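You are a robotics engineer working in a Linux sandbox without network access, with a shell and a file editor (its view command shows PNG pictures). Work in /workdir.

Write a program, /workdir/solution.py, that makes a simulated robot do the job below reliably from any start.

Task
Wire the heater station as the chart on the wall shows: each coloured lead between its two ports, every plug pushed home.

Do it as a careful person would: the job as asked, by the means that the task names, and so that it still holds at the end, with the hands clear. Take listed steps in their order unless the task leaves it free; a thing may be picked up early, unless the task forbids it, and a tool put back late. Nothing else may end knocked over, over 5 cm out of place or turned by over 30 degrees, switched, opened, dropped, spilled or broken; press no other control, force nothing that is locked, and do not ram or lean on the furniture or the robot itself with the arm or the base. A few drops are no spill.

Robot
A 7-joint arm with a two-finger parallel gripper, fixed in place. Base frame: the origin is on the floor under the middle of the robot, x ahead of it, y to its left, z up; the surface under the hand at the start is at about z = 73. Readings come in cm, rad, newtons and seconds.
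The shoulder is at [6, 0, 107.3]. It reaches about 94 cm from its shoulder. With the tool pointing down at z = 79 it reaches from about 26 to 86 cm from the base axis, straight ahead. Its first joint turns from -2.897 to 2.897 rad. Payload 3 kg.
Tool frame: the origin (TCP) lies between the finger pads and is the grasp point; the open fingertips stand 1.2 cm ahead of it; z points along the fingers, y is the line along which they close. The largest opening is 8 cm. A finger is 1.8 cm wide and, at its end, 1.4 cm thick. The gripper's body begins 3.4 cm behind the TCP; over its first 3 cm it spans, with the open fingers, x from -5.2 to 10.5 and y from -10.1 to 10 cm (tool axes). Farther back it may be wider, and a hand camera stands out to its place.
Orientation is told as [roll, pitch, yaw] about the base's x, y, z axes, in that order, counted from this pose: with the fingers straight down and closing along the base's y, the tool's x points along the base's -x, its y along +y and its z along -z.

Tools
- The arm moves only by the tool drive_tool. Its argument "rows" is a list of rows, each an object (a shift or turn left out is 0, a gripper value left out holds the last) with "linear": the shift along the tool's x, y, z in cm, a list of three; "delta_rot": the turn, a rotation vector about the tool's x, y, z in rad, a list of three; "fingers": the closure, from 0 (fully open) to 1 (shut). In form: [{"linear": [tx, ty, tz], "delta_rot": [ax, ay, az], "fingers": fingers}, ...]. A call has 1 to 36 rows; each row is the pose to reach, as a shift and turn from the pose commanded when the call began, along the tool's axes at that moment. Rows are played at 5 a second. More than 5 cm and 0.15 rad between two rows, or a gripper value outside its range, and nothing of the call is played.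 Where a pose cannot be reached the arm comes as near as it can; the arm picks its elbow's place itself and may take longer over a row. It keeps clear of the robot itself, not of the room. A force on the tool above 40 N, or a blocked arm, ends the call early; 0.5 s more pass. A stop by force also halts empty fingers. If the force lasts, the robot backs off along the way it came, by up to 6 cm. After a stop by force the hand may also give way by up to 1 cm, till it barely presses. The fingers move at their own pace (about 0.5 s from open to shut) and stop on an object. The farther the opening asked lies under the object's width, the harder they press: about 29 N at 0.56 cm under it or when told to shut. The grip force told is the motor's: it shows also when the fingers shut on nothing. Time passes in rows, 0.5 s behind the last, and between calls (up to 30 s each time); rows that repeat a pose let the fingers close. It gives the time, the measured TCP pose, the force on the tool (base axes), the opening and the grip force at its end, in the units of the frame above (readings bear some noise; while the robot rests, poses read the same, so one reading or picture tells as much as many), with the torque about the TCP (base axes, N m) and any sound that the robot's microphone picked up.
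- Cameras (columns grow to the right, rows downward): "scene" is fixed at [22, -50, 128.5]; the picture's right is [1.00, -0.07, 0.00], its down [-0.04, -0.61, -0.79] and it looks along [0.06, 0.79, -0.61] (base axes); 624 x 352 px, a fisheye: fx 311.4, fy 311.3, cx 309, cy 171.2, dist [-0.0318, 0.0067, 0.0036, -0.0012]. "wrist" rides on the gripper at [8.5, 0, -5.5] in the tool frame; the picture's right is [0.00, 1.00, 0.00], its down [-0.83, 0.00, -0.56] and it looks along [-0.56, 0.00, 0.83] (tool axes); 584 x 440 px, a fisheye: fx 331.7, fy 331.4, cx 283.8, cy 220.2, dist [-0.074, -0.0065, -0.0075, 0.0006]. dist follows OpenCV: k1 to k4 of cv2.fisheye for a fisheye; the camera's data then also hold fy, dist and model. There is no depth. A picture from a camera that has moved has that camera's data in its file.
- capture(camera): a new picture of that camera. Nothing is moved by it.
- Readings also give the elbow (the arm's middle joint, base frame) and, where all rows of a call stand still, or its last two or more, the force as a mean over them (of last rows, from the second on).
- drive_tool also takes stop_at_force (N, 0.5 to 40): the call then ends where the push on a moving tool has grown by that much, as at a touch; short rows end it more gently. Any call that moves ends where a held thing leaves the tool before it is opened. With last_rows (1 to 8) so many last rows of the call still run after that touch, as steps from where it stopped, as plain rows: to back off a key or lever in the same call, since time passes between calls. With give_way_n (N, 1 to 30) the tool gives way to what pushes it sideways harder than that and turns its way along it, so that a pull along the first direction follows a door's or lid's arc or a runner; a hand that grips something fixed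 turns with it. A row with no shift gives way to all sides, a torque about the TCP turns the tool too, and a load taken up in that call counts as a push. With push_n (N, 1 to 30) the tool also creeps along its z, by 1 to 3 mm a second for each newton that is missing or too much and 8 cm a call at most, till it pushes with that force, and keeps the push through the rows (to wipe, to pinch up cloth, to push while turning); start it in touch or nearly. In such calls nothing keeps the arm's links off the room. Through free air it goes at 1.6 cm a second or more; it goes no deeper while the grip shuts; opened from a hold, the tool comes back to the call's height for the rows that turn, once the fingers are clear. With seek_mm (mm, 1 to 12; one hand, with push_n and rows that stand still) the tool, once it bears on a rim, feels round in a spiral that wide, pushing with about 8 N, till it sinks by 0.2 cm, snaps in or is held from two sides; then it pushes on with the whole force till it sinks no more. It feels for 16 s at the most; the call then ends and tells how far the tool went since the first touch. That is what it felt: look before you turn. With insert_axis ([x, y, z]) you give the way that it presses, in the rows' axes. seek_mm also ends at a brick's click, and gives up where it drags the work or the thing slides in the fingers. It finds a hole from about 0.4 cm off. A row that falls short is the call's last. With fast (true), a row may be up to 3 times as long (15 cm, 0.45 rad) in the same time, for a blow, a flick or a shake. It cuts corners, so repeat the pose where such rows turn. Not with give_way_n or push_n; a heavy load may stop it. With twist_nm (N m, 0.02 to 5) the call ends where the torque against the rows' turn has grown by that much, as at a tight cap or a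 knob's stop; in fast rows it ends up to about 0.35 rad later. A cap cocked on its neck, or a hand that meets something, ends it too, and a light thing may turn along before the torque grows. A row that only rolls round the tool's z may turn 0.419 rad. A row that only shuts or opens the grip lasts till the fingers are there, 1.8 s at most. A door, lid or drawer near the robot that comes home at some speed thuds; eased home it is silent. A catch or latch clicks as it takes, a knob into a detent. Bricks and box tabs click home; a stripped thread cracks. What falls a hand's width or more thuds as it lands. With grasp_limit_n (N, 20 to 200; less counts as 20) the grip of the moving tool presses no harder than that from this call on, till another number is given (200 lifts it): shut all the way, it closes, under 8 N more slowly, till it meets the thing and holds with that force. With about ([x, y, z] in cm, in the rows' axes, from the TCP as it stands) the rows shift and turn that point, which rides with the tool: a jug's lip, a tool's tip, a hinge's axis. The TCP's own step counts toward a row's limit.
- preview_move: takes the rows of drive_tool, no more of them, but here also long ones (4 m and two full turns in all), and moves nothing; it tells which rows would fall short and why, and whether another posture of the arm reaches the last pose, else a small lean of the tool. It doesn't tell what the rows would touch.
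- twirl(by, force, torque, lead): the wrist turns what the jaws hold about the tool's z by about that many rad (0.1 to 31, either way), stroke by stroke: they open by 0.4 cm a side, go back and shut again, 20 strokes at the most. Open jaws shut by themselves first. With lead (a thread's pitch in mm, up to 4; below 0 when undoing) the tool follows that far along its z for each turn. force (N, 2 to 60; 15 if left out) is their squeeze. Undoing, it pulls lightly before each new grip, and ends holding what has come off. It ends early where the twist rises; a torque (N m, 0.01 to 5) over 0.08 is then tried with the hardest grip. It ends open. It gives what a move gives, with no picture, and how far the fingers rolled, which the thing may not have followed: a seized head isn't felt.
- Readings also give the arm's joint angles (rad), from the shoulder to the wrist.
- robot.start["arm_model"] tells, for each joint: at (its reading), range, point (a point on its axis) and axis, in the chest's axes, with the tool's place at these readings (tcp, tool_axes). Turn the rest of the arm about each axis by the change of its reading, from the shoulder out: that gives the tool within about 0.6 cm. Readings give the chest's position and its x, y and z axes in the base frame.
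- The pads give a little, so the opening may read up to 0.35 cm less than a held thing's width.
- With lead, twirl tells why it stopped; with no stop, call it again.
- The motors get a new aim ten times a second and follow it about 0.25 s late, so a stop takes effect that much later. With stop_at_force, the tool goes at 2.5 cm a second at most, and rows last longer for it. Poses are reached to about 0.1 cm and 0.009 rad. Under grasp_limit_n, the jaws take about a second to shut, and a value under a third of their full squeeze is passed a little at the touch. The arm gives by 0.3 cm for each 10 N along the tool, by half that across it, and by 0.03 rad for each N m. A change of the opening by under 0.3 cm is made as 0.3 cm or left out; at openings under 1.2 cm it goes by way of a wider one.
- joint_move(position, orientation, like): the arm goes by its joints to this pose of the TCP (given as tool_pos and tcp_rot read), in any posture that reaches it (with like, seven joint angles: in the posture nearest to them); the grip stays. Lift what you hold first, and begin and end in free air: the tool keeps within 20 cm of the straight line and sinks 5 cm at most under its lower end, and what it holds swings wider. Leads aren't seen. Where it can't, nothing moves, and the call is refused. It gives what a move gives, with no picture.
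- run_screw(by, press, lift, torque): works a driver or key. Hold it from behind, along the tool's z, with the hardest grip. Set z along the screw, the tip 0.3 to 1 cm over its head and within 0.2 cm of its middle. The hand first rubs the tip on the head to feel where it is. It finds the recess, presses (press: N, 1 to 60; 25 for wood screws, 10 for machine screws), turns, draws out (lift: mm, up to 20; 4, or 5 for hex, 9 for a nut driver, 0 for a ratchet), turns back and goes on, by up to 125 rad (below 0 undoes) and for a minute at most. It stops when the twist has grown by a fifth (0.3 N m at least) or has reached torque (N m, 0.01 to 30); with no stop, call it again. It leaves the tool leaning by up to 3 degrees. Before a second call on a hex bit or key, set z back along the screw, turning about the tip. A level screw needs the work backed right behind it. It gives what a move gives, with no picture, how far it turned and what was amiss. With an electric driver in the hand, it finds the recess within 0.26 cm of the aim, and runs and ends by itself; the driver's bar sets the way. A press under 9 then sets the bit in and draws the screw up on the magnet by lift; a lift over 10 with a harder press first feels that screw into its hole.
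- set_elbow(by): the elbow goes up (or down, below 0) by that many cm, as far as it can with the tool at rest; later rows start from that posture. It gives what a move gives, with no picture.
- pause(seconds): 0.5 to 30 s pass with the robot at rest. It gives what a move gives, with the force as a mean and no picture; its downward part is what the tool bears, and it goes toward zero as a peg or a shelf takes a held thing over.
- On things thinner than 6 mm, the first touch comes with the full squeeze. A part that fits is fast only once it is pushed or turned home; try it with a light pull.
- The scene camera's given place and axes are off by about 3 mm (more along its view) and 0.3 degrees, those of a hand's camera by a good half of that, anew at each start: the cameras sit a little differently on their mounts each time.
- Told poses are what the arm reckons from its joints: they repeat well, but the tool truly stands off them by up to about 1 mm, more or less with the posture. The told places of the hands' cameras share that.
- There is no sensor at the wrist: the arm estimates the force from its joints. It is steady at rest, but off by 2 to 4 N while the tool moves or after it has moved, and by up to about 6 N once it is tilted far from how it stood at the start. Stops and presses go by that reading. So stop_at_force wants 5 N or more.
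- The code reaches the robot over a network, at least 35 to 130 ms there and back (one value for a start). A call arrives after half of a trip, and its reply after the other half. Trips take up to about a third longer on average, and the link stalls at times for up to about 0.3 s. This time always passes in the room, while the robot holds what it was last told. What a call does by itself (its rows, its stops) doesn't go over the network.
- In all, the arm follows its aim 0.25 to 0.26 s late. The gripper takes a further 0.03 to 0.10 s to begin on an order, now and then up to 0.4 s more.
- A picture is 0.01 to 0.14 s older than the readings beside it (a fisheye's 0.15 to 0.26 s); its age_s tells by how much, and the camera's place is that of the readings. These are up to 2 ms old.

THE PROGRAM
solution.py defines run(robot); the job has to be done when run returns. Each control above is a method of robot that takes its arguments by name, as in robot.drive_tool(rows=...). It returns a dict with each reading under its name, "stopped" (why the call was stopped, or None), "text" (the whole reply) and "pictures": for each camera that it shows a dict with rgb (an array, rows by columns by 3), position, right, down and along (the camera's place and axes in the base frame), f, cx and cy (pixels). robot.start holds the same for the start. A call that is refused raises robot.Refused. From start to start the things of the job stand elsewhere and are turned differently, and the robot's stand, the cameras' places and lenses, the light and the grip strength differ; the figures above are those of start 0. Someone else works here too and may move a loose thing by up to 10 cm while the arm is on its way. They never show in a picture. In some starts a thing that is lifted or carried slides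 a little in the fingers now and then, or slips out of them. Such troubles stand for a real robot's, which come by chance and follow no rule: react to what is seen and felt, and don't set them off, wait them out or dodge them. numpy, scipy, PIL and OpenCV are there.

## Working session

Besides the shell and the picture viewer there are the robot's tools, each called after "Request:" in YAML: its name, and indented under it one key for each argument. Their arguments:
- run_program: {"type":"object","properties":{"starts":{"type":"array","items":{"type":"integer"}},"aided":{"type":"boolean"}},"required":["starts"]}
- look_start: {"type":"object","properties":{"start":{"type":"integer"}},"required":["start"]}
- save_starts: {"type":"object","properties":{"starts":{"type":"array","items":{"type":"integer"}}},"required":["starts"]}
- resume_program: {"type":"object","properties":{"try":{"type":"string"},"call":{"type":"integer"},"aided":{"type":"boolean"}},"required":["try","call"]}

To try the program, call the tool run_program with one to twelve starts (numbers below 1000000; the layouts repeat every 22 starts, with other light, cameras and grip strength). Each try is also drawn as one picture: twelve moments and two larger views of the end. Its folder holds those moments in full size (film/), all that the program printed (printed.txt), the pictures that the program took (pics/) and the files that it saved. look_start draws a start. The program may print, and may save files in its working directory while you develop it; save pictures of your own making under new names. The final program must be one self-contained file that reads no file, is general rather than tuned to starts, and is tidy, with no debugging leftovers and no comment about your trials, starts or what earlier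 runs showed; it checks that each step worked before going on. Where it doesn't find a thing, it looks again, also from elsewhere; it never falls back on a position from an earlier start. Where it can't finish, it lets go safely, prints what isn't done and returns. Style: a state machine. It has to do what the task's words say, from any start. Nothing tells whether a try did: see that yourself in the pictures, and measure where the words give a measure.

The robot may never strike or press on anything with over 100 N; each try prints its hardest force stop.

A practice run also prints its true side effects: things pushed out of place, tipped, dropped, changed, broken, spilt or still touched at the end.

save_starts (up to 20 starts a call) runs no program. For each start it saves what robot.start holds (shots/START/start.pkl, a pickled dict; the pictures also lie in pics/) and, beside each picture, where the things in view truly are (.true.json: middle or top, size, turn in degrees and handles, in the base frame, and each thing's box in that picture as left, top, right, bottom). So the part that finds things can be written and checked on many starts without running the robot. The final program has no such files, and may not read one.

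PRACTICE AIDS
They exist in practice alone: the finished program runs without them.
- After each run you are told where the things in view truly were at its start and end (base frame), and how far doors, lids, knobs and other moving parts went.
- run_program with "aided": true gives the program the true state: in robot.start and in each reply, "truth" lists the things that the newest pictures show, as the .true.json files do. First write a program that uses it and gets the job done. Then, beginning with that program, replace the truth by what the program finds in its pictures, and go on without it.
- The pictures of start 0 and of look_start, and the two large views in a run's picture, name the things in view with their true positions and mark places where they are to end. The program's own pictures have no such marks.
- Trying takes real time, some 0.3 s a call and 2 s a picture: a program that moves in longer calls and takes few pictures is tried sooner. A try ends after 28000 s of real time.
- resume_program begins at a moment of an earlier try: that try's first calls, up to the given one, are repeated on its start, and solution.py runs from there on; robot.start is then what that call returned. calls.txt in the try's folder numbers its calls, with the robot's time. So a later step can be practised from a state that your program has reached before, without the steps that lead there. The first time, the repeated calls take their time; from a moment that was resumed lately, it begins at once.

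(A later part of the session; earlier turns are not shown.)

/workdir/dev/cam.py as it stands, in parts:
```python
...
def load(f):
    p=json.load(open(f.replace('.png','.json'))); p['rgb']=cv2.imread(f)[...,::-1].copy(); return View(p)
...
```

View /workdir/dev/a.png

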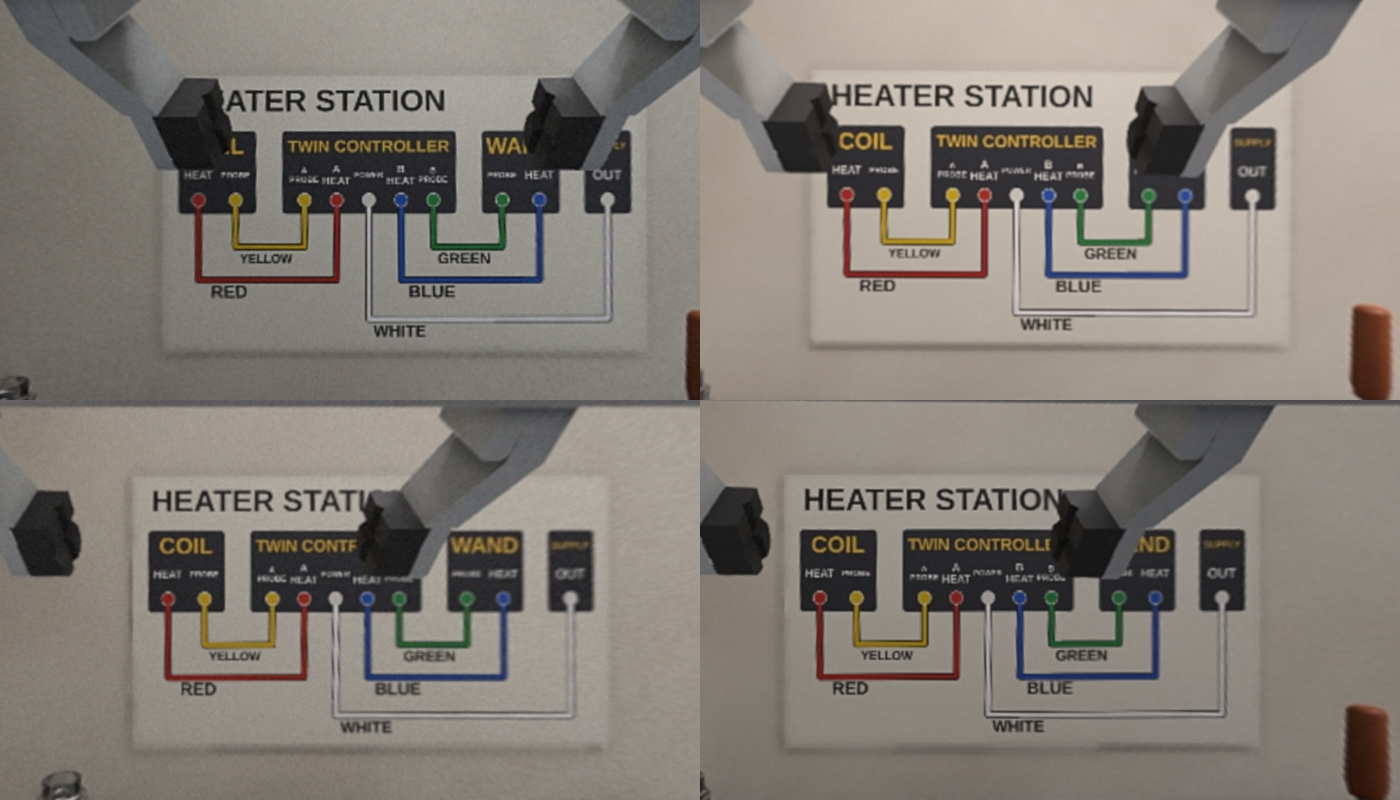

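```bash
cd /workdir/dev; df -h . | tail -1; cat > p1_vision.py <<'E'
"""Wire the heater station as the chart on the wall shows.

The hand camera finds the row of ports and reads the chart. Leads that lie in
front of the units are laid aside. Each lead is then lifted by one plug, laid
out so that its other plug lands on a free spot, and both plugs are pushed
home; the supply lead comes last. Lengths are in cm, angles in rad, forces in N.
"""
from collections import Counter
from dataclasses import dataclass

import cv2
import numpy as np
from scipy import ndimage, optimize
from scipy.spatial.transform import Rotation

TABLE = 73.0
UP = np.array([0.0, 0.0, 1.0])

# Plugs: a strain relief, a coloured barrel and a pin, in that order.
BARREL = 3.0
RELIEF = 1.0
RADIUS = {"red": 0.8, "blue": 0.8, "yellow": 0.65, "green": 0.65, "white": 0.7}
PIN = {"red": 3.0, "blue": 3.0, "yellow": 1.4, "green": 1.4, "white": 1.0}
COLOURS = tuple(RADIUS)
SUPPLY_COLOUR = "white"
# Share of red, green and blue above or below grey, with the bench taken as grey.
CHROMA = {"red": (0.239, -0.109, -0.129), "yellow": (0.146, 0.067, -0.211),
          "blue": (-0.145, -0.047, 0.194), "green": (-0.110, 0.173, -0.062)}
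PORT_RADIUS = 1.25
PORT_COUNT = 2 * len(COLOURS)

# The hand camera's nominal place and axes (right, down, along) in the tool frame.
CAMERA_PLACE = np.array([8.5, 0.0, -5.45])
CAMERA_AXES = np.array([[0.0, 1.0, 0.0], [-0.8272, 0.0, -0.562], [-0.562, 0.0, 0.8272]])
FULL_OPENING = 8.0


def direction(heading, pitch=0.0):
    """Unit vector(s) with this heading about z and this rise."""
    heading = np.asarray(heading, float)
    return np.stack([np.cos(heading) * np.cos(pitch), np.sin(heading) * np.cos(pitch),
                     np.sin(pitch) + 0 * heading], -1)


def wrap(angle):
    return (angle + np.pi) % (2 * np.pi) - np.pi


def ramp(value, low, high):
    return np.clip((value - low) / (high - low), 0, 1)


def distance(a, b):
    """Distance on the bench's plane."""
    return np.linalg.norm((np.asarray(a) - np.asarray(b))[..., :2], axis=-1)


def disc(diameter):
    size = int(diameter) | 1
    return cv2.getStructuringElement(cv2.MORPH_ELLIPSE, (size, size))


def sample(image, uv):
    """Bilinear values of a one-channel image at (column, row) places."""
    return ndimage.map_coordinates(image, [uv[..., 1], uv[..., 0]], order=1, mode="nearest")


def peaks(score, spacing, floor):
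    """(row, column) of the local maxima above a floor, the highest first."""
    top = (score >= ndimage.maximum_filter(score, int(spacing) | 1)) & (score > floor)
    labels, count = ndimage.label(top)
    spots = np.round(ndimage.center_of_mass(top, labels, range(1, count + 1))).astype(int)
    return sorted(map(tuple, spots), key=lambda spot: -score[spot])


# ---------------------------------------------------------------- pictures

class View:
    """One picture of the hand's fisheye camera, with its geometry."""

    def __init__(self, picture, shift, balance, opening):
        self.rgb = np.asarray(picture["rgb"], np.float32) / np.float32(balance)
        self.axes = np.array([picture["right"], picture["down"], picture["along"]], float)
        self.tool_axes = self.axes.T @ CAMERA_AXES
        self.tool_place = np.array(picture["position"], float) - self.tool_axes @ CAMERA_PLACE
        self.place = self.tool_place + self.tool_axes @ (CAMERA_PLACE + shift)
        self.focal = np.array([picture["f"], picture["fy"]])
        self.centre = np.array([picture["cx"], picture["cy"]])
        self.lens = np.r_[np.asarray(picture["dist"], float)[::-1], 1.0]
        self.opening = opening

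    def project(self, points):
        q = (points - self.place) @ self.axes.T
        radius = np.hypot(q[..., 0], q[..., 1]) + 1e-9
        angle = np.minimum(np.arctan2(radius, q[..., 2]), 1.3)
        scale = angle * np.polyval(self.lens, angle * angle) / radius
        return q[..., :2] * scale[..., None] * self.focal + self.centre

    def warp(self, points):
        """The colours seen at a grid of points, and where the view of them is free."""
        uv = self.project(points).astype(np.float32)
        colours = cv2.remap(self.rgb, uv[..., 0], uv[..., 1], cv2.INTER_LINEAR)
        height, width = self.rgb.shape[:2]
        inside = ((uv >= 1) & (uv <= [width - 2, height - 2])).all(-1)
        inside &= np.linalg.norm(uv - self.centre, axis=-1) < 0.93 * self.focal[0]
        ray = (points - self.place) @ self.tool_axes
        reach = (CAMERA_PLACE[0] - 0.9) / np.maximum(-ray[..., 0], 1e-6)
        across, ahead = np.abs(ray[..., 1] * reach), CAMERA_PLACE[2] + ray[..., 2] * reach
        half = self.opening / 2
        finger = (ahead < 1.4) & (across > 0.8 * half - 0.4) & (across < half + 3.4)
        return colours, inside & ~finger & (ahead > -2.6)

    def contrast(self, colour=None):
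        """An image in which things of this colour are bright; with none, the brightness."""
        if colour in CHROMA:
            image = self.rgb @ np.float32(CHROMA[colour] / np.linalg.norm(CHROMA[colour]))
        else:
            image = self.rgb.mean(-1)
            if colour:
                image = image - np.ptp(cv2.GaussianBlur(self.rgb, (0, 0), 1.0), axis=-1)
        return cv2.GaussianBlur(image, (0, 0), 0.8)


def hues(rgb):
    """How surely each pixel shows each of the saturated lead colours, 0 to 1."""
    chroma = (rgb - rgb.mean(-1, keepdims=True)) / (rgb.sum(-1, keepdims=True) + 25)
    size = np.linalg.norm(chroma, axis=-1) + 1e-6
    shares = {}
    for colour, typical in CHROMA.items():
        norm = np.linalg.norm(typical)
        along = chroma @ np.float32(typical / norm)
        shares[colour] = np.float32(ramp(along / norm, 0.22, 0.55) * ramp(along / size, 0.84, 0.93))
    return shares


def camera_shift(view):
    """How far the camera sits from its told place, judged by the open fingers' pads."""
    pad = view.opening / 2 + 0.945
    dark, light = [], []
    for side in (1, -1):
        for z in np.linspace(-0.1, 0.8, 10):
            dark.append([0.9, side * (pad - 0.05), z])
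            light.append([0.9, side * (pad + 0.05), z])
        for x in np.linspace(-0.6, 0.5, 10):
            dark.append([x, side * (pad - 0.035), -0.375])
            light.append([x, side * (pad + 0.035), -0.445])
    probes, image = np.array([light, dark]), view.contrast()

    def step(shifts):
        points = (probes - shifts[..., None, None, :]) @ view.tool_axes.T + view.tool_place
        values = sample(image, view.project(points))
        edges = (values[..., 0, :] - values[..., 1, :]).reshape(shifts.shape[:-1] + (4, -1))
        return np.sqrt(np.maximum(edges.mean(-1), 1e-3)).sum(-1)

    ticks = np.linspace(-0.8, 0.8, 21)
    grid = np.stack(np.meshgrid(ticks, ticks, ticks), -1).reshape(-1, 3)
    best = grid[np.argmax(step(grid))]
    simplex = best + 0.05 * np.vstack([np.zeros(3), np.eye(3)])
    return optimize.minimize(lambda s: -step(s), best, method="Nelder-Mead",
                             options={"initial_simplex": simplex, "xatol": 1e-3}).x


def disc_score(image, inner, outer):
    """By how much a disc outshines its surround in nearly all directions (radii in pixels)."""
    level = cv2.GaussianBlur(np.log(image + 8), (0, 0), 0.3 * (outer - inner))
    steps = []
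    for x, y, _ in direction(np.linspace(0, 2 * np.pi, 16, endpoint=False)):
        near, far = (np.roll(level, (round(r * y), round(r * x)), (0, 1)) for r in (inner, outer))
        steps.append(near - far)
    return np.sort(steps, axis=0)[3]


# ---------------------------------------------------------------- outlines

def outline(view, cloud):
    """Corners and outward normals of a convex body's outline in a picture."""
    uv = view.project(cloud)
    corners = uv[cv2.convexHull(uv.astype(np.float32), returnPoints=False)[:, 0]]
    sides = np.roll(corners, -1, 0) - corners
    normals = sides[:, ::-1] * [1, -1] / (np.linalg.norm(sides, axis=1, keepdims=True) + 1e-12)
    return corners, normals


def along_outline(view, cloud, count):
    """Evenly spaced points of an outline, and the normals there."""
    corners, normals = outline(view, cloud)
    loop = np.vstack([corners, corners[:1]])
    arc = np.r_[0, np.cumsum(np.linalg.norm(np.diff(loop, axis=0), axis=1))]
    stops = (np.arange(count) + 0.5) * arc[-1] / count
    points = np.stack([np.interp(stops, arc, loop[:, k]) for k in (0, 1)], -1)
    return points, normals[np.searchsorted(arc, stops) - 1]


def find_edges(view, image, cloud, sign, count, window):
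    """The strongest step of the right sign near each outline point, and its weight."""
    points, normals = along_outline(view, cloud, count)
    offsets = np.arange(-window, window + 0.01, 0.125)
    places = points[:, None] + offsets[:, None] * normals[:, None]
    step = sign * (sample(image, places - normals[:, None]) - sample(image, places + normals[:, None]))
    best = np.argmax(step * np.exp(-0.5 * (offsets / window) ** 2), axis=1)
    for _ in range(8):
        near = np.clip(best[:, None] + [-1, 0, 1], 0, len(offsets) - 1)
        best = near[np.arange(count), np.argmax(np.take_along_axis(step, near, 1), axis=1)]
    strength = step[np.arange(count), best]
    weight = ramp(strength / max(np.percentile(strength, 80), 6.0), 0.12, 0.45)
    return places[np.arange(count), best], weight * (np.abs(offsets[best]) < window - 0.1)


def outline_strength(view, image, bodies):
    """How well the bodies' outlines lie on steps in the image."""
    total = 0.0
    for cloud, sign, count in bodies:
        points, normals = along_outline(view, cloud, count)
        step = sign * (sample(image, points - 1.5 * normals) - sample(image, points + 1.5 * normals))
        total += (np.sign(step) * np.sqrt(np.abs(step))).sum()
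    return total


def fit_outlines(views, colour, model, guess, spread, windows=(5, 3, 2, 2)):
    """Fit model(x), a list of (points, sign, samples), to the edges in the views.

    Returns x and the share of the first body's outline that lies on an edge.
    """
    images = [view.contrast(colour) for view in views]
    guess = x = np.asarray(guess, float)

    def misfit(x, edges):
        bodies, parts = model(x), []
        for view, index, points, _ in edges:
            corners, normals = outline(view, bodies[index][0])
            parts.append(((points[:, None] - corners) * normals).sum(-1).max(1))
        return parts

    def residuals(step, edges):
        parts = [gap * weight / np.sqrt(1 + (gap / 0.7) ** 2)
                 for gap, (*_, weight) in zip(misfit(x + step * 0.01, edges), edges)]
        return np.concatenate(parts + [(x + step * 0.01 - guess) / spread])

    for window in windows:
        edges = [(view, index) + find_edges(view, image, *body, window)
                 for view, image in zip(views, images) for index, body in enumerate(model(x))]
        x = x + 0.01 * optimize.least_squares(residuals, np.ones(len(x)), args=(edges,),
                                              diff_step=1e-3, max_nfev=15).x
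    shares = [np.mean((np.abs(gap) < 1.0) & (weight > 0.3))
              for gap, (_, index, _, weight) in zip(misfit(x, edges), edges) if index == 0]
    return x, min(shares)


def rings(centre, axis, profile):
    """Points on circles round an axis; profile lists (place along it, radius)."""
    side = np.cross(UP, axis)
    side /= np.linalg.norm(side)
    turn = direction(np.linspace(0, 2 * np.pi, 40, endpoint=False))
    ring = turn[:, :1] * side + turn[:, 1:2] * np.cross(axis, side)
    return np.concatenate([centre + place * axis + radius * ring for place, radius in profile])


def plug_bodies(colour, centre, axis):
    """The bright barrel and the dark strain relief of a plug, for fit_outlines."""
    half, radius = BARREL / 2, RADIUS[colour]
    barrel = [(-half, radius - 0.1), (0.1 - half, radius), (half - 0.1, radius), (half, radius - 0.1)]
    relief = [(-half, 0.42), (-half - RELIEF, 0.28)]
    return [(rings(centre, axis, barrel), 1, 64), (rings(centre, axis, relief), -1, 24)]


# ---------------------------------------------------------------- the station

@dataclass
class Face:
    """The upright plane of the units' fronts; its heading points into the units."""
    point: np.ndarray
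    heading: float

    @property
    def normal(self):
        return direction(self.heading)

    @property
    def left(self):
        return direction(self.heading + np.pi / 2)

    def at(self, side, depth, height):
        """The point so far to the left of the face's middle, in front of it and above the bench."""
        side, depth, height = (np.asarray(v, float)[..., None] for v in (side, depth, height))
        return self.point + side * self.left - depth * self.normal + height * UP

    def side(self, points):
        return (points - self.point) @ self.left

    def depth(self, points):
        return (self.point - points) @ self.normal


def face_through(points):
    """The face that runs through these points, with its middle between the outer ones."""
    slope, offset = np.polyfit(points[:, 1], points[:, 0], 1)
    middle = (points[:, 1].min() + points[:, 1].max()) / 2
    return Face(np.array([offset + slope * middle, middle, TABLE]), -np.arctan(slope))


def mosaic(views, points):
    """Colours at a grid of points, each from the nearest view, with the bench at level 100."""
    image = np.full(points.shape, 100, np.float32)
    nearest = np.full(points.shape[:2], np.inf)
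    for view in views:
        colours, free = view.warp(points)
        if not free.any():
            continue
        reach = np.where(free, distance(points, view.place), np.inf)
        closer = reach < nearest
        image[closer] = colours[closer] * (100 / np.median(colours[free][::7]))
        nearest[closer] = reach[closer]
    return image, np.isfinite(nearest)


def find_foot_line(views):
    """The face and half its length, from the line where the bench meets the dark units."""
    x, y = np.meshgrid(np.arange(55, 96, 0.2), np.arange(-65, 55, 0.5), indexing="ij")
    points = np.stack([x, y, np.full_like(x, TABLE)], -1)
    image, _ = mosaic(views, points)
    level = np.log(ndimage.median_filter(image.min(-1), (9, 3)) + 5)
    drop = np.roll(level, 4, 0) - np.roll(ndimage.percentile_filter(level, 70, (21, 1)), -13, 0)
    drop[:4] = drop[-24:] = 0
    slope = np.roll(level, 2, 0) - np.roll(level, -2, 0)
    rows = np.argmax(np.minimum(drop, slope), axis=0)
    columns = np.flatnonzero(np.minimum(drop, slope).max(0) > 0.4)
    feet = points[rows[columns], columns]
    if len(feet) < 40:
        return None
    best = np.zeros(len(feet), bool)
    for lean in np.linspace(-0.3, 0.3, 61):
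        offset = feet[:, 0] - lean * feet[:, 1]
        agree = np.abs(offset[:, None] - offset) < 0.5
        best = max(best, agree[np.argmax(agree.sum(1))], key=np.sum)
    feet = feet[best]
    runs = np.split(feet, np.flatnonzero(np.diff(feet[:, 1]) > 1.6) + 1)
    runs = [run for run in runs if len(run) >= 8]
    if sum(map(len, runs)) < 40:
        return None
    feet = np.concatenate(runs)
    return face_through(feet), np.ptp(feet[:, 1]) / 2


def port_sightings(view, face):
    """Where the port discs in a view lie on the face."""
    cell = 0.06
    height, side = np.meshgrid(np.arange(0.5, 9, cell), np.arange(-14, 14, cell), indexing="ij")
    points = face.at(side + face.side(view.place), 0, height)
    image, free = view.warp(points)
    score = disc_score(image.min(-1), 1.0 / cell, 1.5 / cell)
    score *= cv2.erode(free.astype(np.uint8), disc(2.6 / cell), borderValue=0)
    found = []
    for spot in peaks(score, 3 / cell, 0.1):
        def place(x, start=points[spot]):
            return start + x[0] * face.left + x[1] * UP
        x, share = fit_outlines([view], None, lambda x: [(rings(place(x), face.normal, [(0, x[2])]), 1, 64)],
                                [0, 0, PORT_RADIUS], [0.5, 0.5, 0.05], (4, 2))
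        if share > 0.6:
            found.append(place(x))
    return found


def locate_ports(views, face):
    """The face and the ports on it from left to right, each crossed from several views."""
    groups = []
    for view in views:
        for point in port_sightings(view, face):
            group = next((g for g in groups if np.linalg.norm(g[0][1] - point) < 1.8), None)
            if group is None:
                groups.append(group := [])
            group.append((view.place, point))
    crossings = []
    for group in groups:
        rays = [(point - eye) / np.linalg.norm(point - eye) for eye, point in group]
        flats = [np.eye(3) - np.outer(ray, ray) for ray in rays]
        if np.linalg.eigvalsh(sum(flats))[0] > 0.05:
            crossings.append(np.linalg.solve(sum(flats), sum(f @ g[0] for f, g in zip(flats, group))))
    if len(crossings) < 4:
        return face, []
    face = face_through(np.array(crossings))
    ports = []
    for group in groups:
        hits = np.array([eye + (point - eye) * face.depth(eye) / ((point - eye) @ face.normal)
                         for eye, point in group])
        weights = [1 / (9 + face.side(eye - point + face.point) ** 2) for eye, point in group]
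        ports.append(np.average(hits, axis=0, weights=weights))
    height = np.median([port[2] for port in ports])
    ports = sorted((p for p in ports if abs(p[2] - height) < 0.6), key=lambda p: -face.side(p))
    return face_through(np.array(ports)), ports


def read_chart(view, face):
    """The lead colour at each of the chart's port dots from left to right, or None."""
    cell, span = 0.1, 40.0
    height, side = np.meshgrid(np.arange(-25, 12, cell), np.arange(36, -36, -cell), indexing="ij")
    points = view.place + span * face.normal + side[..., None] * face.left + height[..., None] * UP
    image, free = view.warp(points)
    smooth = cv2.GaussianBlur(image, (0, 0), 1.5)
    shares = hues(smooth)
    score = np.max([disc_score(image.max(-1), 0.25 * r / cell, r / cell) for r in (0.9, 1.1, 1.3)], axis=0)
    dots = np.array(peaks(score * free, 1.8 / cell, 0.35)).reshape(-1, 2)
    readings = []
    for row, _ in dots:
        line = dots[np.abs(dots[:, 0] - row) < 0.5 / cell][:PORT_COUNT]
        names = []
        for spot in map(tuple, line[np.argsort(line[:, 1])]):
            colour = max(shares, key=lambda c: shares[c][spot])
            names.append(colour if shares[colour][spot] > 0.5 else "white")
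        if all(names.count(colour) == 2 for colour in COLOURS):
            readings.append(tuple(names))
    return Counter(readings).most_common(1)[0][0] if readings else None


# ---------------------------------------------------------------- the leads

@dataclass
class Plug:
    """A plug by the middle of its barrel and the way its pin points."""
    colour: str
    centre: np.ndarray
    heading: float
    pitch: float = 0.0
    score: float = 0.0

    @property
    def axis(self):
        return direction(self.heading, self.pitch)


class Plan:
    """A map from above of a part of the bench, with one layer for each lead colour."""

    def __init__(self, views, low, high, cell, face, height=0.6):
        self.low, self.cell = np.asarray(low[:2], float), cell
        x, y = np.meshgrid(np.arange(low[0], high[0], cell), np.arange(low[1], high[1], cell), indexing="ij")
        self.points = np.stack([x, y, np.full_like(x, TABLE + height)], -1)
        image, seen = mosaic(views, self.points)
        image = cv2.GaussianBlur(image, (0, 0), 0.7)
        self.seen = seen & (face.depth(self.points) > 0.2)
        self.layers = hues(image)
        coloured = cv2.dilate(np.max(list(self.layers.values()), axis=0), disc(0.25 / cell))
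        level = image.mean(-1)
        ground = cv2.morphologyEx(np.where(coloured > 0.3, 255, level), cv2.MORPH_OPEN, disc(3.4 / cell))
        ground = np.minimum(ground, level)
        self.layers["white"] = np.float32(ramp(level / (ground + 1), 1.22, 1.5) * (1 - coloured))
        for layer in self.layers.values():
            layer *= self.seen
        self.clutter = np.max(list(self.layers.values()), axis=0)
        around = cv2.morphologyEx(level, cv2.MORPH_CLOSE, disc(1.5 / cell))
        self.dark = np.float32(ramp(1 - level / (np.minimum(around, 100) + 1), 0.15, 0.45) * (1 - self.clutter))

    def at(self, layer, points):
        return sample(layer, ((points[..., :2] - self.low) / self.cell)[..., ::-1])

    def plug_score(self, colour, centres, headings):
        """How much each place and heading looks like a plug of this colour."""
        radius, layer = RADIUS[colour], self.layers[colour]
        ahead, side = direction(headings)[:, None], direction(headings + np.pi / 2)[:, None]

        def mean(image, lengths, widths):
            s, t = (v.reshape(-1, 1) for v in np.meshgrid(lengths, widths))
            return self.at(image, centres[:, None, None] + s * ahead + t * side).mean(-1)

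        return (mean(layer, np.linspace(-1.25, 1.25, 6), [0.25 - radius, 0, radius - 0.25])
                - 0.7 * mean(layer, np.linspace(-1.3, 1.3, 4), [-radius - 0.3, radius + 0.3])
                - 0.3 * mean(layer, [2.2], [-0.55, 0.55]) - 0.2 * mean(layer, [-2.2], [0])
                + 0.3 * mean(self.dark, [-2.3, -2.0], [0]) + 0.3 * mean(layer, [-3.3, -2.9], [0]))

    def plugs(self, colour):
        """The plugs of this colour that lie on the bench, the clearest first."""
        kernel = disc(1.1 / self.cell).astype(np.float32)
        fill = cv2.GaussianBlur(cv2.filter2D(self.layers[colour], -1, kernel / kernel.sum()), (0, 0), 0.3 / self.cell)
        found = []
        for spot in peaks(fill, 1.2 / self.cell, 0.6)[:12]:
            centre, heading = self.points[spot], 0.0
            for reach, turn, steps in ((1.2, np.pi, 37), (0.25, 0.15, 11)):
                ticks = np.linspace(-reach, reach, 11)
                centres = centre + np.stack(np.meshgrid(ticks, ticks, [0]), -1).reshape(-1, 3)
                headings = heading + np.linspace(-turn, turn, steps)
                scores = self.plug_score(colour, centres, headings)
                i, k = np.unravel_index(np.argmax(scores), scores.shape)
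                centre, heading = centres[i], headings[k]
            if scores[i, k] > 0.9:
                found.append(Plug(colour, np.r_[centre[:2], TABLE + RADIUS[colour]], wrap(heading), 0.0, scores[i, k]))
        distinct = []
        for plug in sorted(found, key=lambda p: -p.score):
            if all(distance(plug.centre, other.centre) > 1.15 for other in distinct) and not any(
                    distance(plug.centre, other.centre) < 3 and abs((plug.centre - other.centre)
                    @ direction(other.heading + np.pi / 2)) < 1 for other in distinct):
                distinct.append(plug)
        return distinct[:2]

    def cord(self, colour):
        """Points along the cord of this colour where it runs alone, and its headings there."""
        mask = self.layers[colour] > 0.4
        labels, _ = ndimage.label(mask, np.ones((3, 3)))
        for index, box in enumerate(ndimage.find_objects(labels), 1):
            if max(part.stop - part.start for part in box) * self.cell < 4.0:
                mask[box] &= labels[box] != index
        points = self.points[mask]
        _, first = np.unique(np.floor(points[:, :2] / 0.6), axis=0, return_index=True)
        centres, headings = [], []
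        for point in points[first]:
            near = points[distance(points, point) < 0.9]
            if len(near) * self.cell ** 2 < 0.3:
                continue
            sizes, axes = np.linalg.eigh(np.cov(near[:, :2].T))
            if sizes[0] < 0.2 ** 2 and sizes[1] > 0.4 ** 2:
                centres.append(near.mean(0))
                headings.append(np.arctan2(axes[1, 1], axes[0, 1]))
        return np.reshape(centres, (-1, 3)), np.array(headings)

    def clearance(self, without):
        """A layer that gives the distance to the nearest lead other than this one."""
        others = np.max([layer for colour, layer in self.layers.items() if colour != without], axis=0)
        others = cv2.blur(others, (3, 3)) > 0.45
        return np.float32(ndimage.distance_transform_edt(~others) * self.cell)


def fit_lying_plug(views, plug):
    """A plug's full pose from close views, and how much of its outline they confirm."""
    def model(x):
        return plug_bodies(plug.colour, x[:3], direction(x[3], x[4]))

    rise = (0.01, 0.005) if len(views) == 1 else (0.3, 0.1)
    x, share = fit_outlines(views, plug.colour, model, np.r_[plug.centre, plug.heading, plug.pitch],
                            [0.5, 0.5, rise[0], 0.3, rise[1]], (8, 5, 3, 2))
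    return Plug(plug.colour, x[:3], x[3], x[4]), share


def fit_held_plug(view, colour, expected, pitch):
    """Barrel middle and pitch of the held plug in the tool frame, and the confirmed share.

    The pitch is the tilt that the tool must have for the plug to lie level.
    """
    def model(x):
        centre = view.tool_place + view.tool_axes @ x[:3]
        return plug_bodies(colour, centre, view.tool_axes @ [-np.cos(x[3]), 0, np.sin(x[3])])

    image = view.contrast(colour)
    guesses = [np.r_[expected + [ahead, 0, lower], pitch + turn]
               for ahead in np.linspace(-0.8, 0.8, 5) for lower in np.linspace(-0.9, 1.0, 20)
               for turn in np.linspace(-0.3, 0.3, 7)]
    guesses.sort(key=lambda x: -outline_strength(view, image, model(x)))
    fits = [fit_outlines([view], colour, model, guess, [0.4, 0.1, 0.4, 0.15], (4, 3, 2, 2))
            for guess in [np.r_[expected, pitch]] + guesses[:3]]
    x, share = max(fits, key=lambda fit: outline_strength(view, image, model(fit[0])))
    return x[:3], x[3], share


def fit_seated_plug(view, colour, port, face):
    """The gap between a plugged barrel and the face, and the confirmed share of its outline."""
    def model(x):
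        centre = port - (BARREL / 2 + x[0]) * face.normal + x[1] * face.left + x[2] * UP
        return plug_bodies(colour, centre, face.normal)

    image = view.contrast(colour)
    guess = max(([gap, 0, 0] for gap in np.arange(-0.2, PIN[colour], 0.1)),
                key=lambda x: outline_strength(view, image, model(x)))
    x, share = fit_outlines([view], colour, model, guess, [0.5, 0.1, 0.02], (3, 2, 2))
    return x[0], share
E
cat > tv1.py <<'E'
from p1_vision import *
import pickle,json,time,sys
np.set_printoptions(suppress=True,precision=2,linewidth=170)
def save(f,im): cv2.imwrite(f,np.ascontiguousarray(np.clip(im,0,255).astype(np.uint8)[...,::-1]))
sh=[]
for s in range(22):
    d=pickle.load(open(f'../shots/{s}/start.pkl','rb')); v=View(d['pictures']['wrist'],np.zeros(3),np.ones(3),8.0)
    sh.append(camera_shift(v))
sh=np.array(sh)@CAMERA_AXES.T; print('shift cam',sh.mean(0),sh.std(0),sh[2],np.abs(sh).max(0))
for s in (0,1,4,5):
    log=[r for r in pickle.load(open(f'../runs/006_start{s}/log.pkl','rb')) if r.get('pictures')]
    P=[r['pictures']['wrist'] for r in log]
    shs=np.array([camera_shift(View(p,np.zeros(3),np.ones(3),8.0)) for p in P]); shift=np.median(shs,0); print('shift',shift,shs.std(0))
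    v=View(P[1],shift,np.ones(3),8.); ref=np.median(v.rgb[20:200,150:430].reshape(-1,3),0); bal=ref/ref.mean()
    V=[View(p,shift,bal,8.) for p in P]
    t=time.time(); face,half=find_foot_line(V[:3]); print(face,half,time.time()-t)
    t=time.time(); f2,ports=locate_ports(V[4:],face); print(f2,len(ports),time.time()-t); print(np.array(ports).T)
    print(read_chart(V[3],face))
    t=time.time(); plan=Plan(V[:3],(30,-65),(82,50),0.1,face); print('plan',time.time()-t)
    th={}
    for r in log:
        tt=r['truth']; tt=tt['things'] if isinstance(tt,dict) else tt
        for q in tt:
            if 'plug' in q['name']: th[(q['name'],tuple(q['centre']))]=q
    for c in COLOURS:
        for p in plan.plugs(c):
            mid=p.centre+p.axis*(PIN[c]-1)/2
            e=min((mid-k[1] for k in th if k[0][:3]==c[:3]),key=np.linalg.norm)
            print(' ',c,p.centre[:2],round(np.degrees(p.heading)),round(p.score,2),e[:2],end=';')
    print(time.time()-t)
E
python3 tv1.py
```

```text
/dev/vda        252G  1.6G   80G   2% /
shift cam [ 0.01  0.01 -0.01] [0.13 0.12 0.27] [ 0.11 -0.31  0.14] [0.24 0.31 0.56]
shift [-0.11  0.16  0.09] [0. 0. 0.]
Face(point=array([79.67,  1.25, 73.  ]), heading=np.float64(0.0014299206082341509)) 37.25 0.053277015686035156
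Face(point=array([79.67,  1.25, 73.  ]), heading=np.float64(0.0014299206082341509)) 0 0.3888084888458252
[]
('red', 'yellow', 'yellow', 'red', 'white', 'blue', 'green', 'green', 'blue', 'white')
plan 0.4356687068939209
  red [73.25 -1.85] 93 1.5 [-0.11  0.05];  red [77.81 -1.41] 93 1.28 [-0.35  0.09];  blue [73.45 10.6 ] -68 1.43 [-0.18 -0.03];  blue [77.89 12.05] -67 1.26 [-0.12 -0.37];  yellow [ 58.85 -26.29] 90 1.6 [-0.25 -0.09];  yellow [ 63.7  -26.34] 92 1.6 [-0.21 -0.04];  green [67.49 35.71] -52 1.6 [-0.19 -0.15];  green [71.19 38.66] -52 1.58 [-0.29 -0.2 ];  white [ 54.   -14.81] -62 1.6 [-0.1  -0.31];  white [ 58.15 -12.56] -65 1.6 [-0.15 -0.26];0.7357087135314941
shift [-0.04  0.08 -0.1 ] [0. 0. 0.]
Face(point=array([79.93, -4.25, 73.  ]), heading=np.float64(0.0047976570020339055)) 36.25 0.049689531326293945
Face(point=array([79.93, -4.25, 73.  ]), heading=np.float64(0.0047976570020339055)) 0 0.3064534664154053
[]
('red', 'yellow', 'yellow', 'red', 'white', 'blue', 'green', 'green', 'blue', 'white')
plan 0.41657137870788574
  red [ 76.25 -17.5 ] 55 1.58 [0.43 0.32];  red [ 72.15 -14.9 ] 55 1.53 [0.33 0.32];  blue [65.1  -6.04] -80 1.6 [-0.03 -0.02];  blue [69.85 -5.04] -77 1.6 [ 0.08 -0.01];  yellow [ 52.6  -27.16] 53 1.6 [0.12 0.2 ];  yellow [ 56.5  -29.95] 53 1.6 [0.22 0.31];  green [69.56 13.04] -87 1.6 [-0.03  0.14];  green [65.   12.49] -87 1.59 [-0.09  0.09];  white [49.41 -2.68] -118 1.6 [-0.09 -0.08];  white [53.91 -4.04] -115 1.6 [0.01 0.06];0.6815457344055176
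shift [ 0.29  0.18 -0.48] [0. 0. 0.]
Face(point=array([79.62, -8.  , 73.  ]), heading=np.float64(-0.006388693582029212)) 31.0 0.05132865905761719
Face(point=array([79.62, -8.  , 73.  ]), heading=np.float64(-0.006388693582029212)) 0 0.33608484268188477
[]
('red', 'yellow', 'yellow', 'red', 'white', 'blue', 'green', 'green', 'blue', 'white')
plan 0.4179079532623291
  red [ 69.5  -16.21] 90 1.56 [-0.3   0.09];  red [ 74.3  -15.96] 90 1.47 [-0.3   0.04];  blue [65.55  2.91] -70 1.6 [-0.11  0.07];  blue [70.15  4.45] -73 1.57 [-0.06  0.09];  yellow [ 56.45 -33.41] 117 1.6 [-0.34 -0.13];  yellow [ 52.25 -35.6 ] 115 1.59 [-0.33 -0.12];  green [56.5   9.35] -118 1.6 [-0.09  0.07];  green [52.36 14.01] -128 1.58 [-0.26 -0.15];  white [ 49.85 -15.34] -90 1.6 [-0.45 -0.24];  white [ 54.8 -14.8] -90 1.59 [-0.2 -0. ];0.7191793918609619
shift [ 0.13 -0.01 -0.33] [0. 0. 0.]
Face(point=array([ 79.91, -11.25,  73.  ]), heading=np.float64(0.0001283460764830383)) 34.75 0.051076412200927734
Face(point=array([ 79.91, -11.25,  73.  ]), heading=np.float64(0.0001283460764830383)) 0 0.34104061126708984
[]
('red', 'yellow', 'yellow', 'red', 'white', 'blue', 'green', 'green', 'blue', 'white')
plan 0.4211232662200928
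  red [ 68.25 -17.66] 77 1.6 [0.08 0.21];  red [ 72.95 -18.66] 75 1.58 [0.21 0.21];  blue [70.45 -4.64] -82 1.59 [ 0.09 -0.03];  blue [74.75 -4.79] -78 1.51 [0.15 0.03];  yellow [ 64.9  -36.01] 97 1.58 [ 0.08 -0.01];  yellow [ 69.7  -35.62] 97 1.54 [ 0.08 -0.02];  green [59.05 14.25] -63 1.59 [0.04 0.07];  green [54.74 11.86] -63 1.58 [-0.07  0.08];  white [ 53.76 -12.48] -122 1.6 [-0.14 -0.18];  white [49.79 -9.91] -125 1.6 [-0.11 -0.11];0.7237083911895752
```

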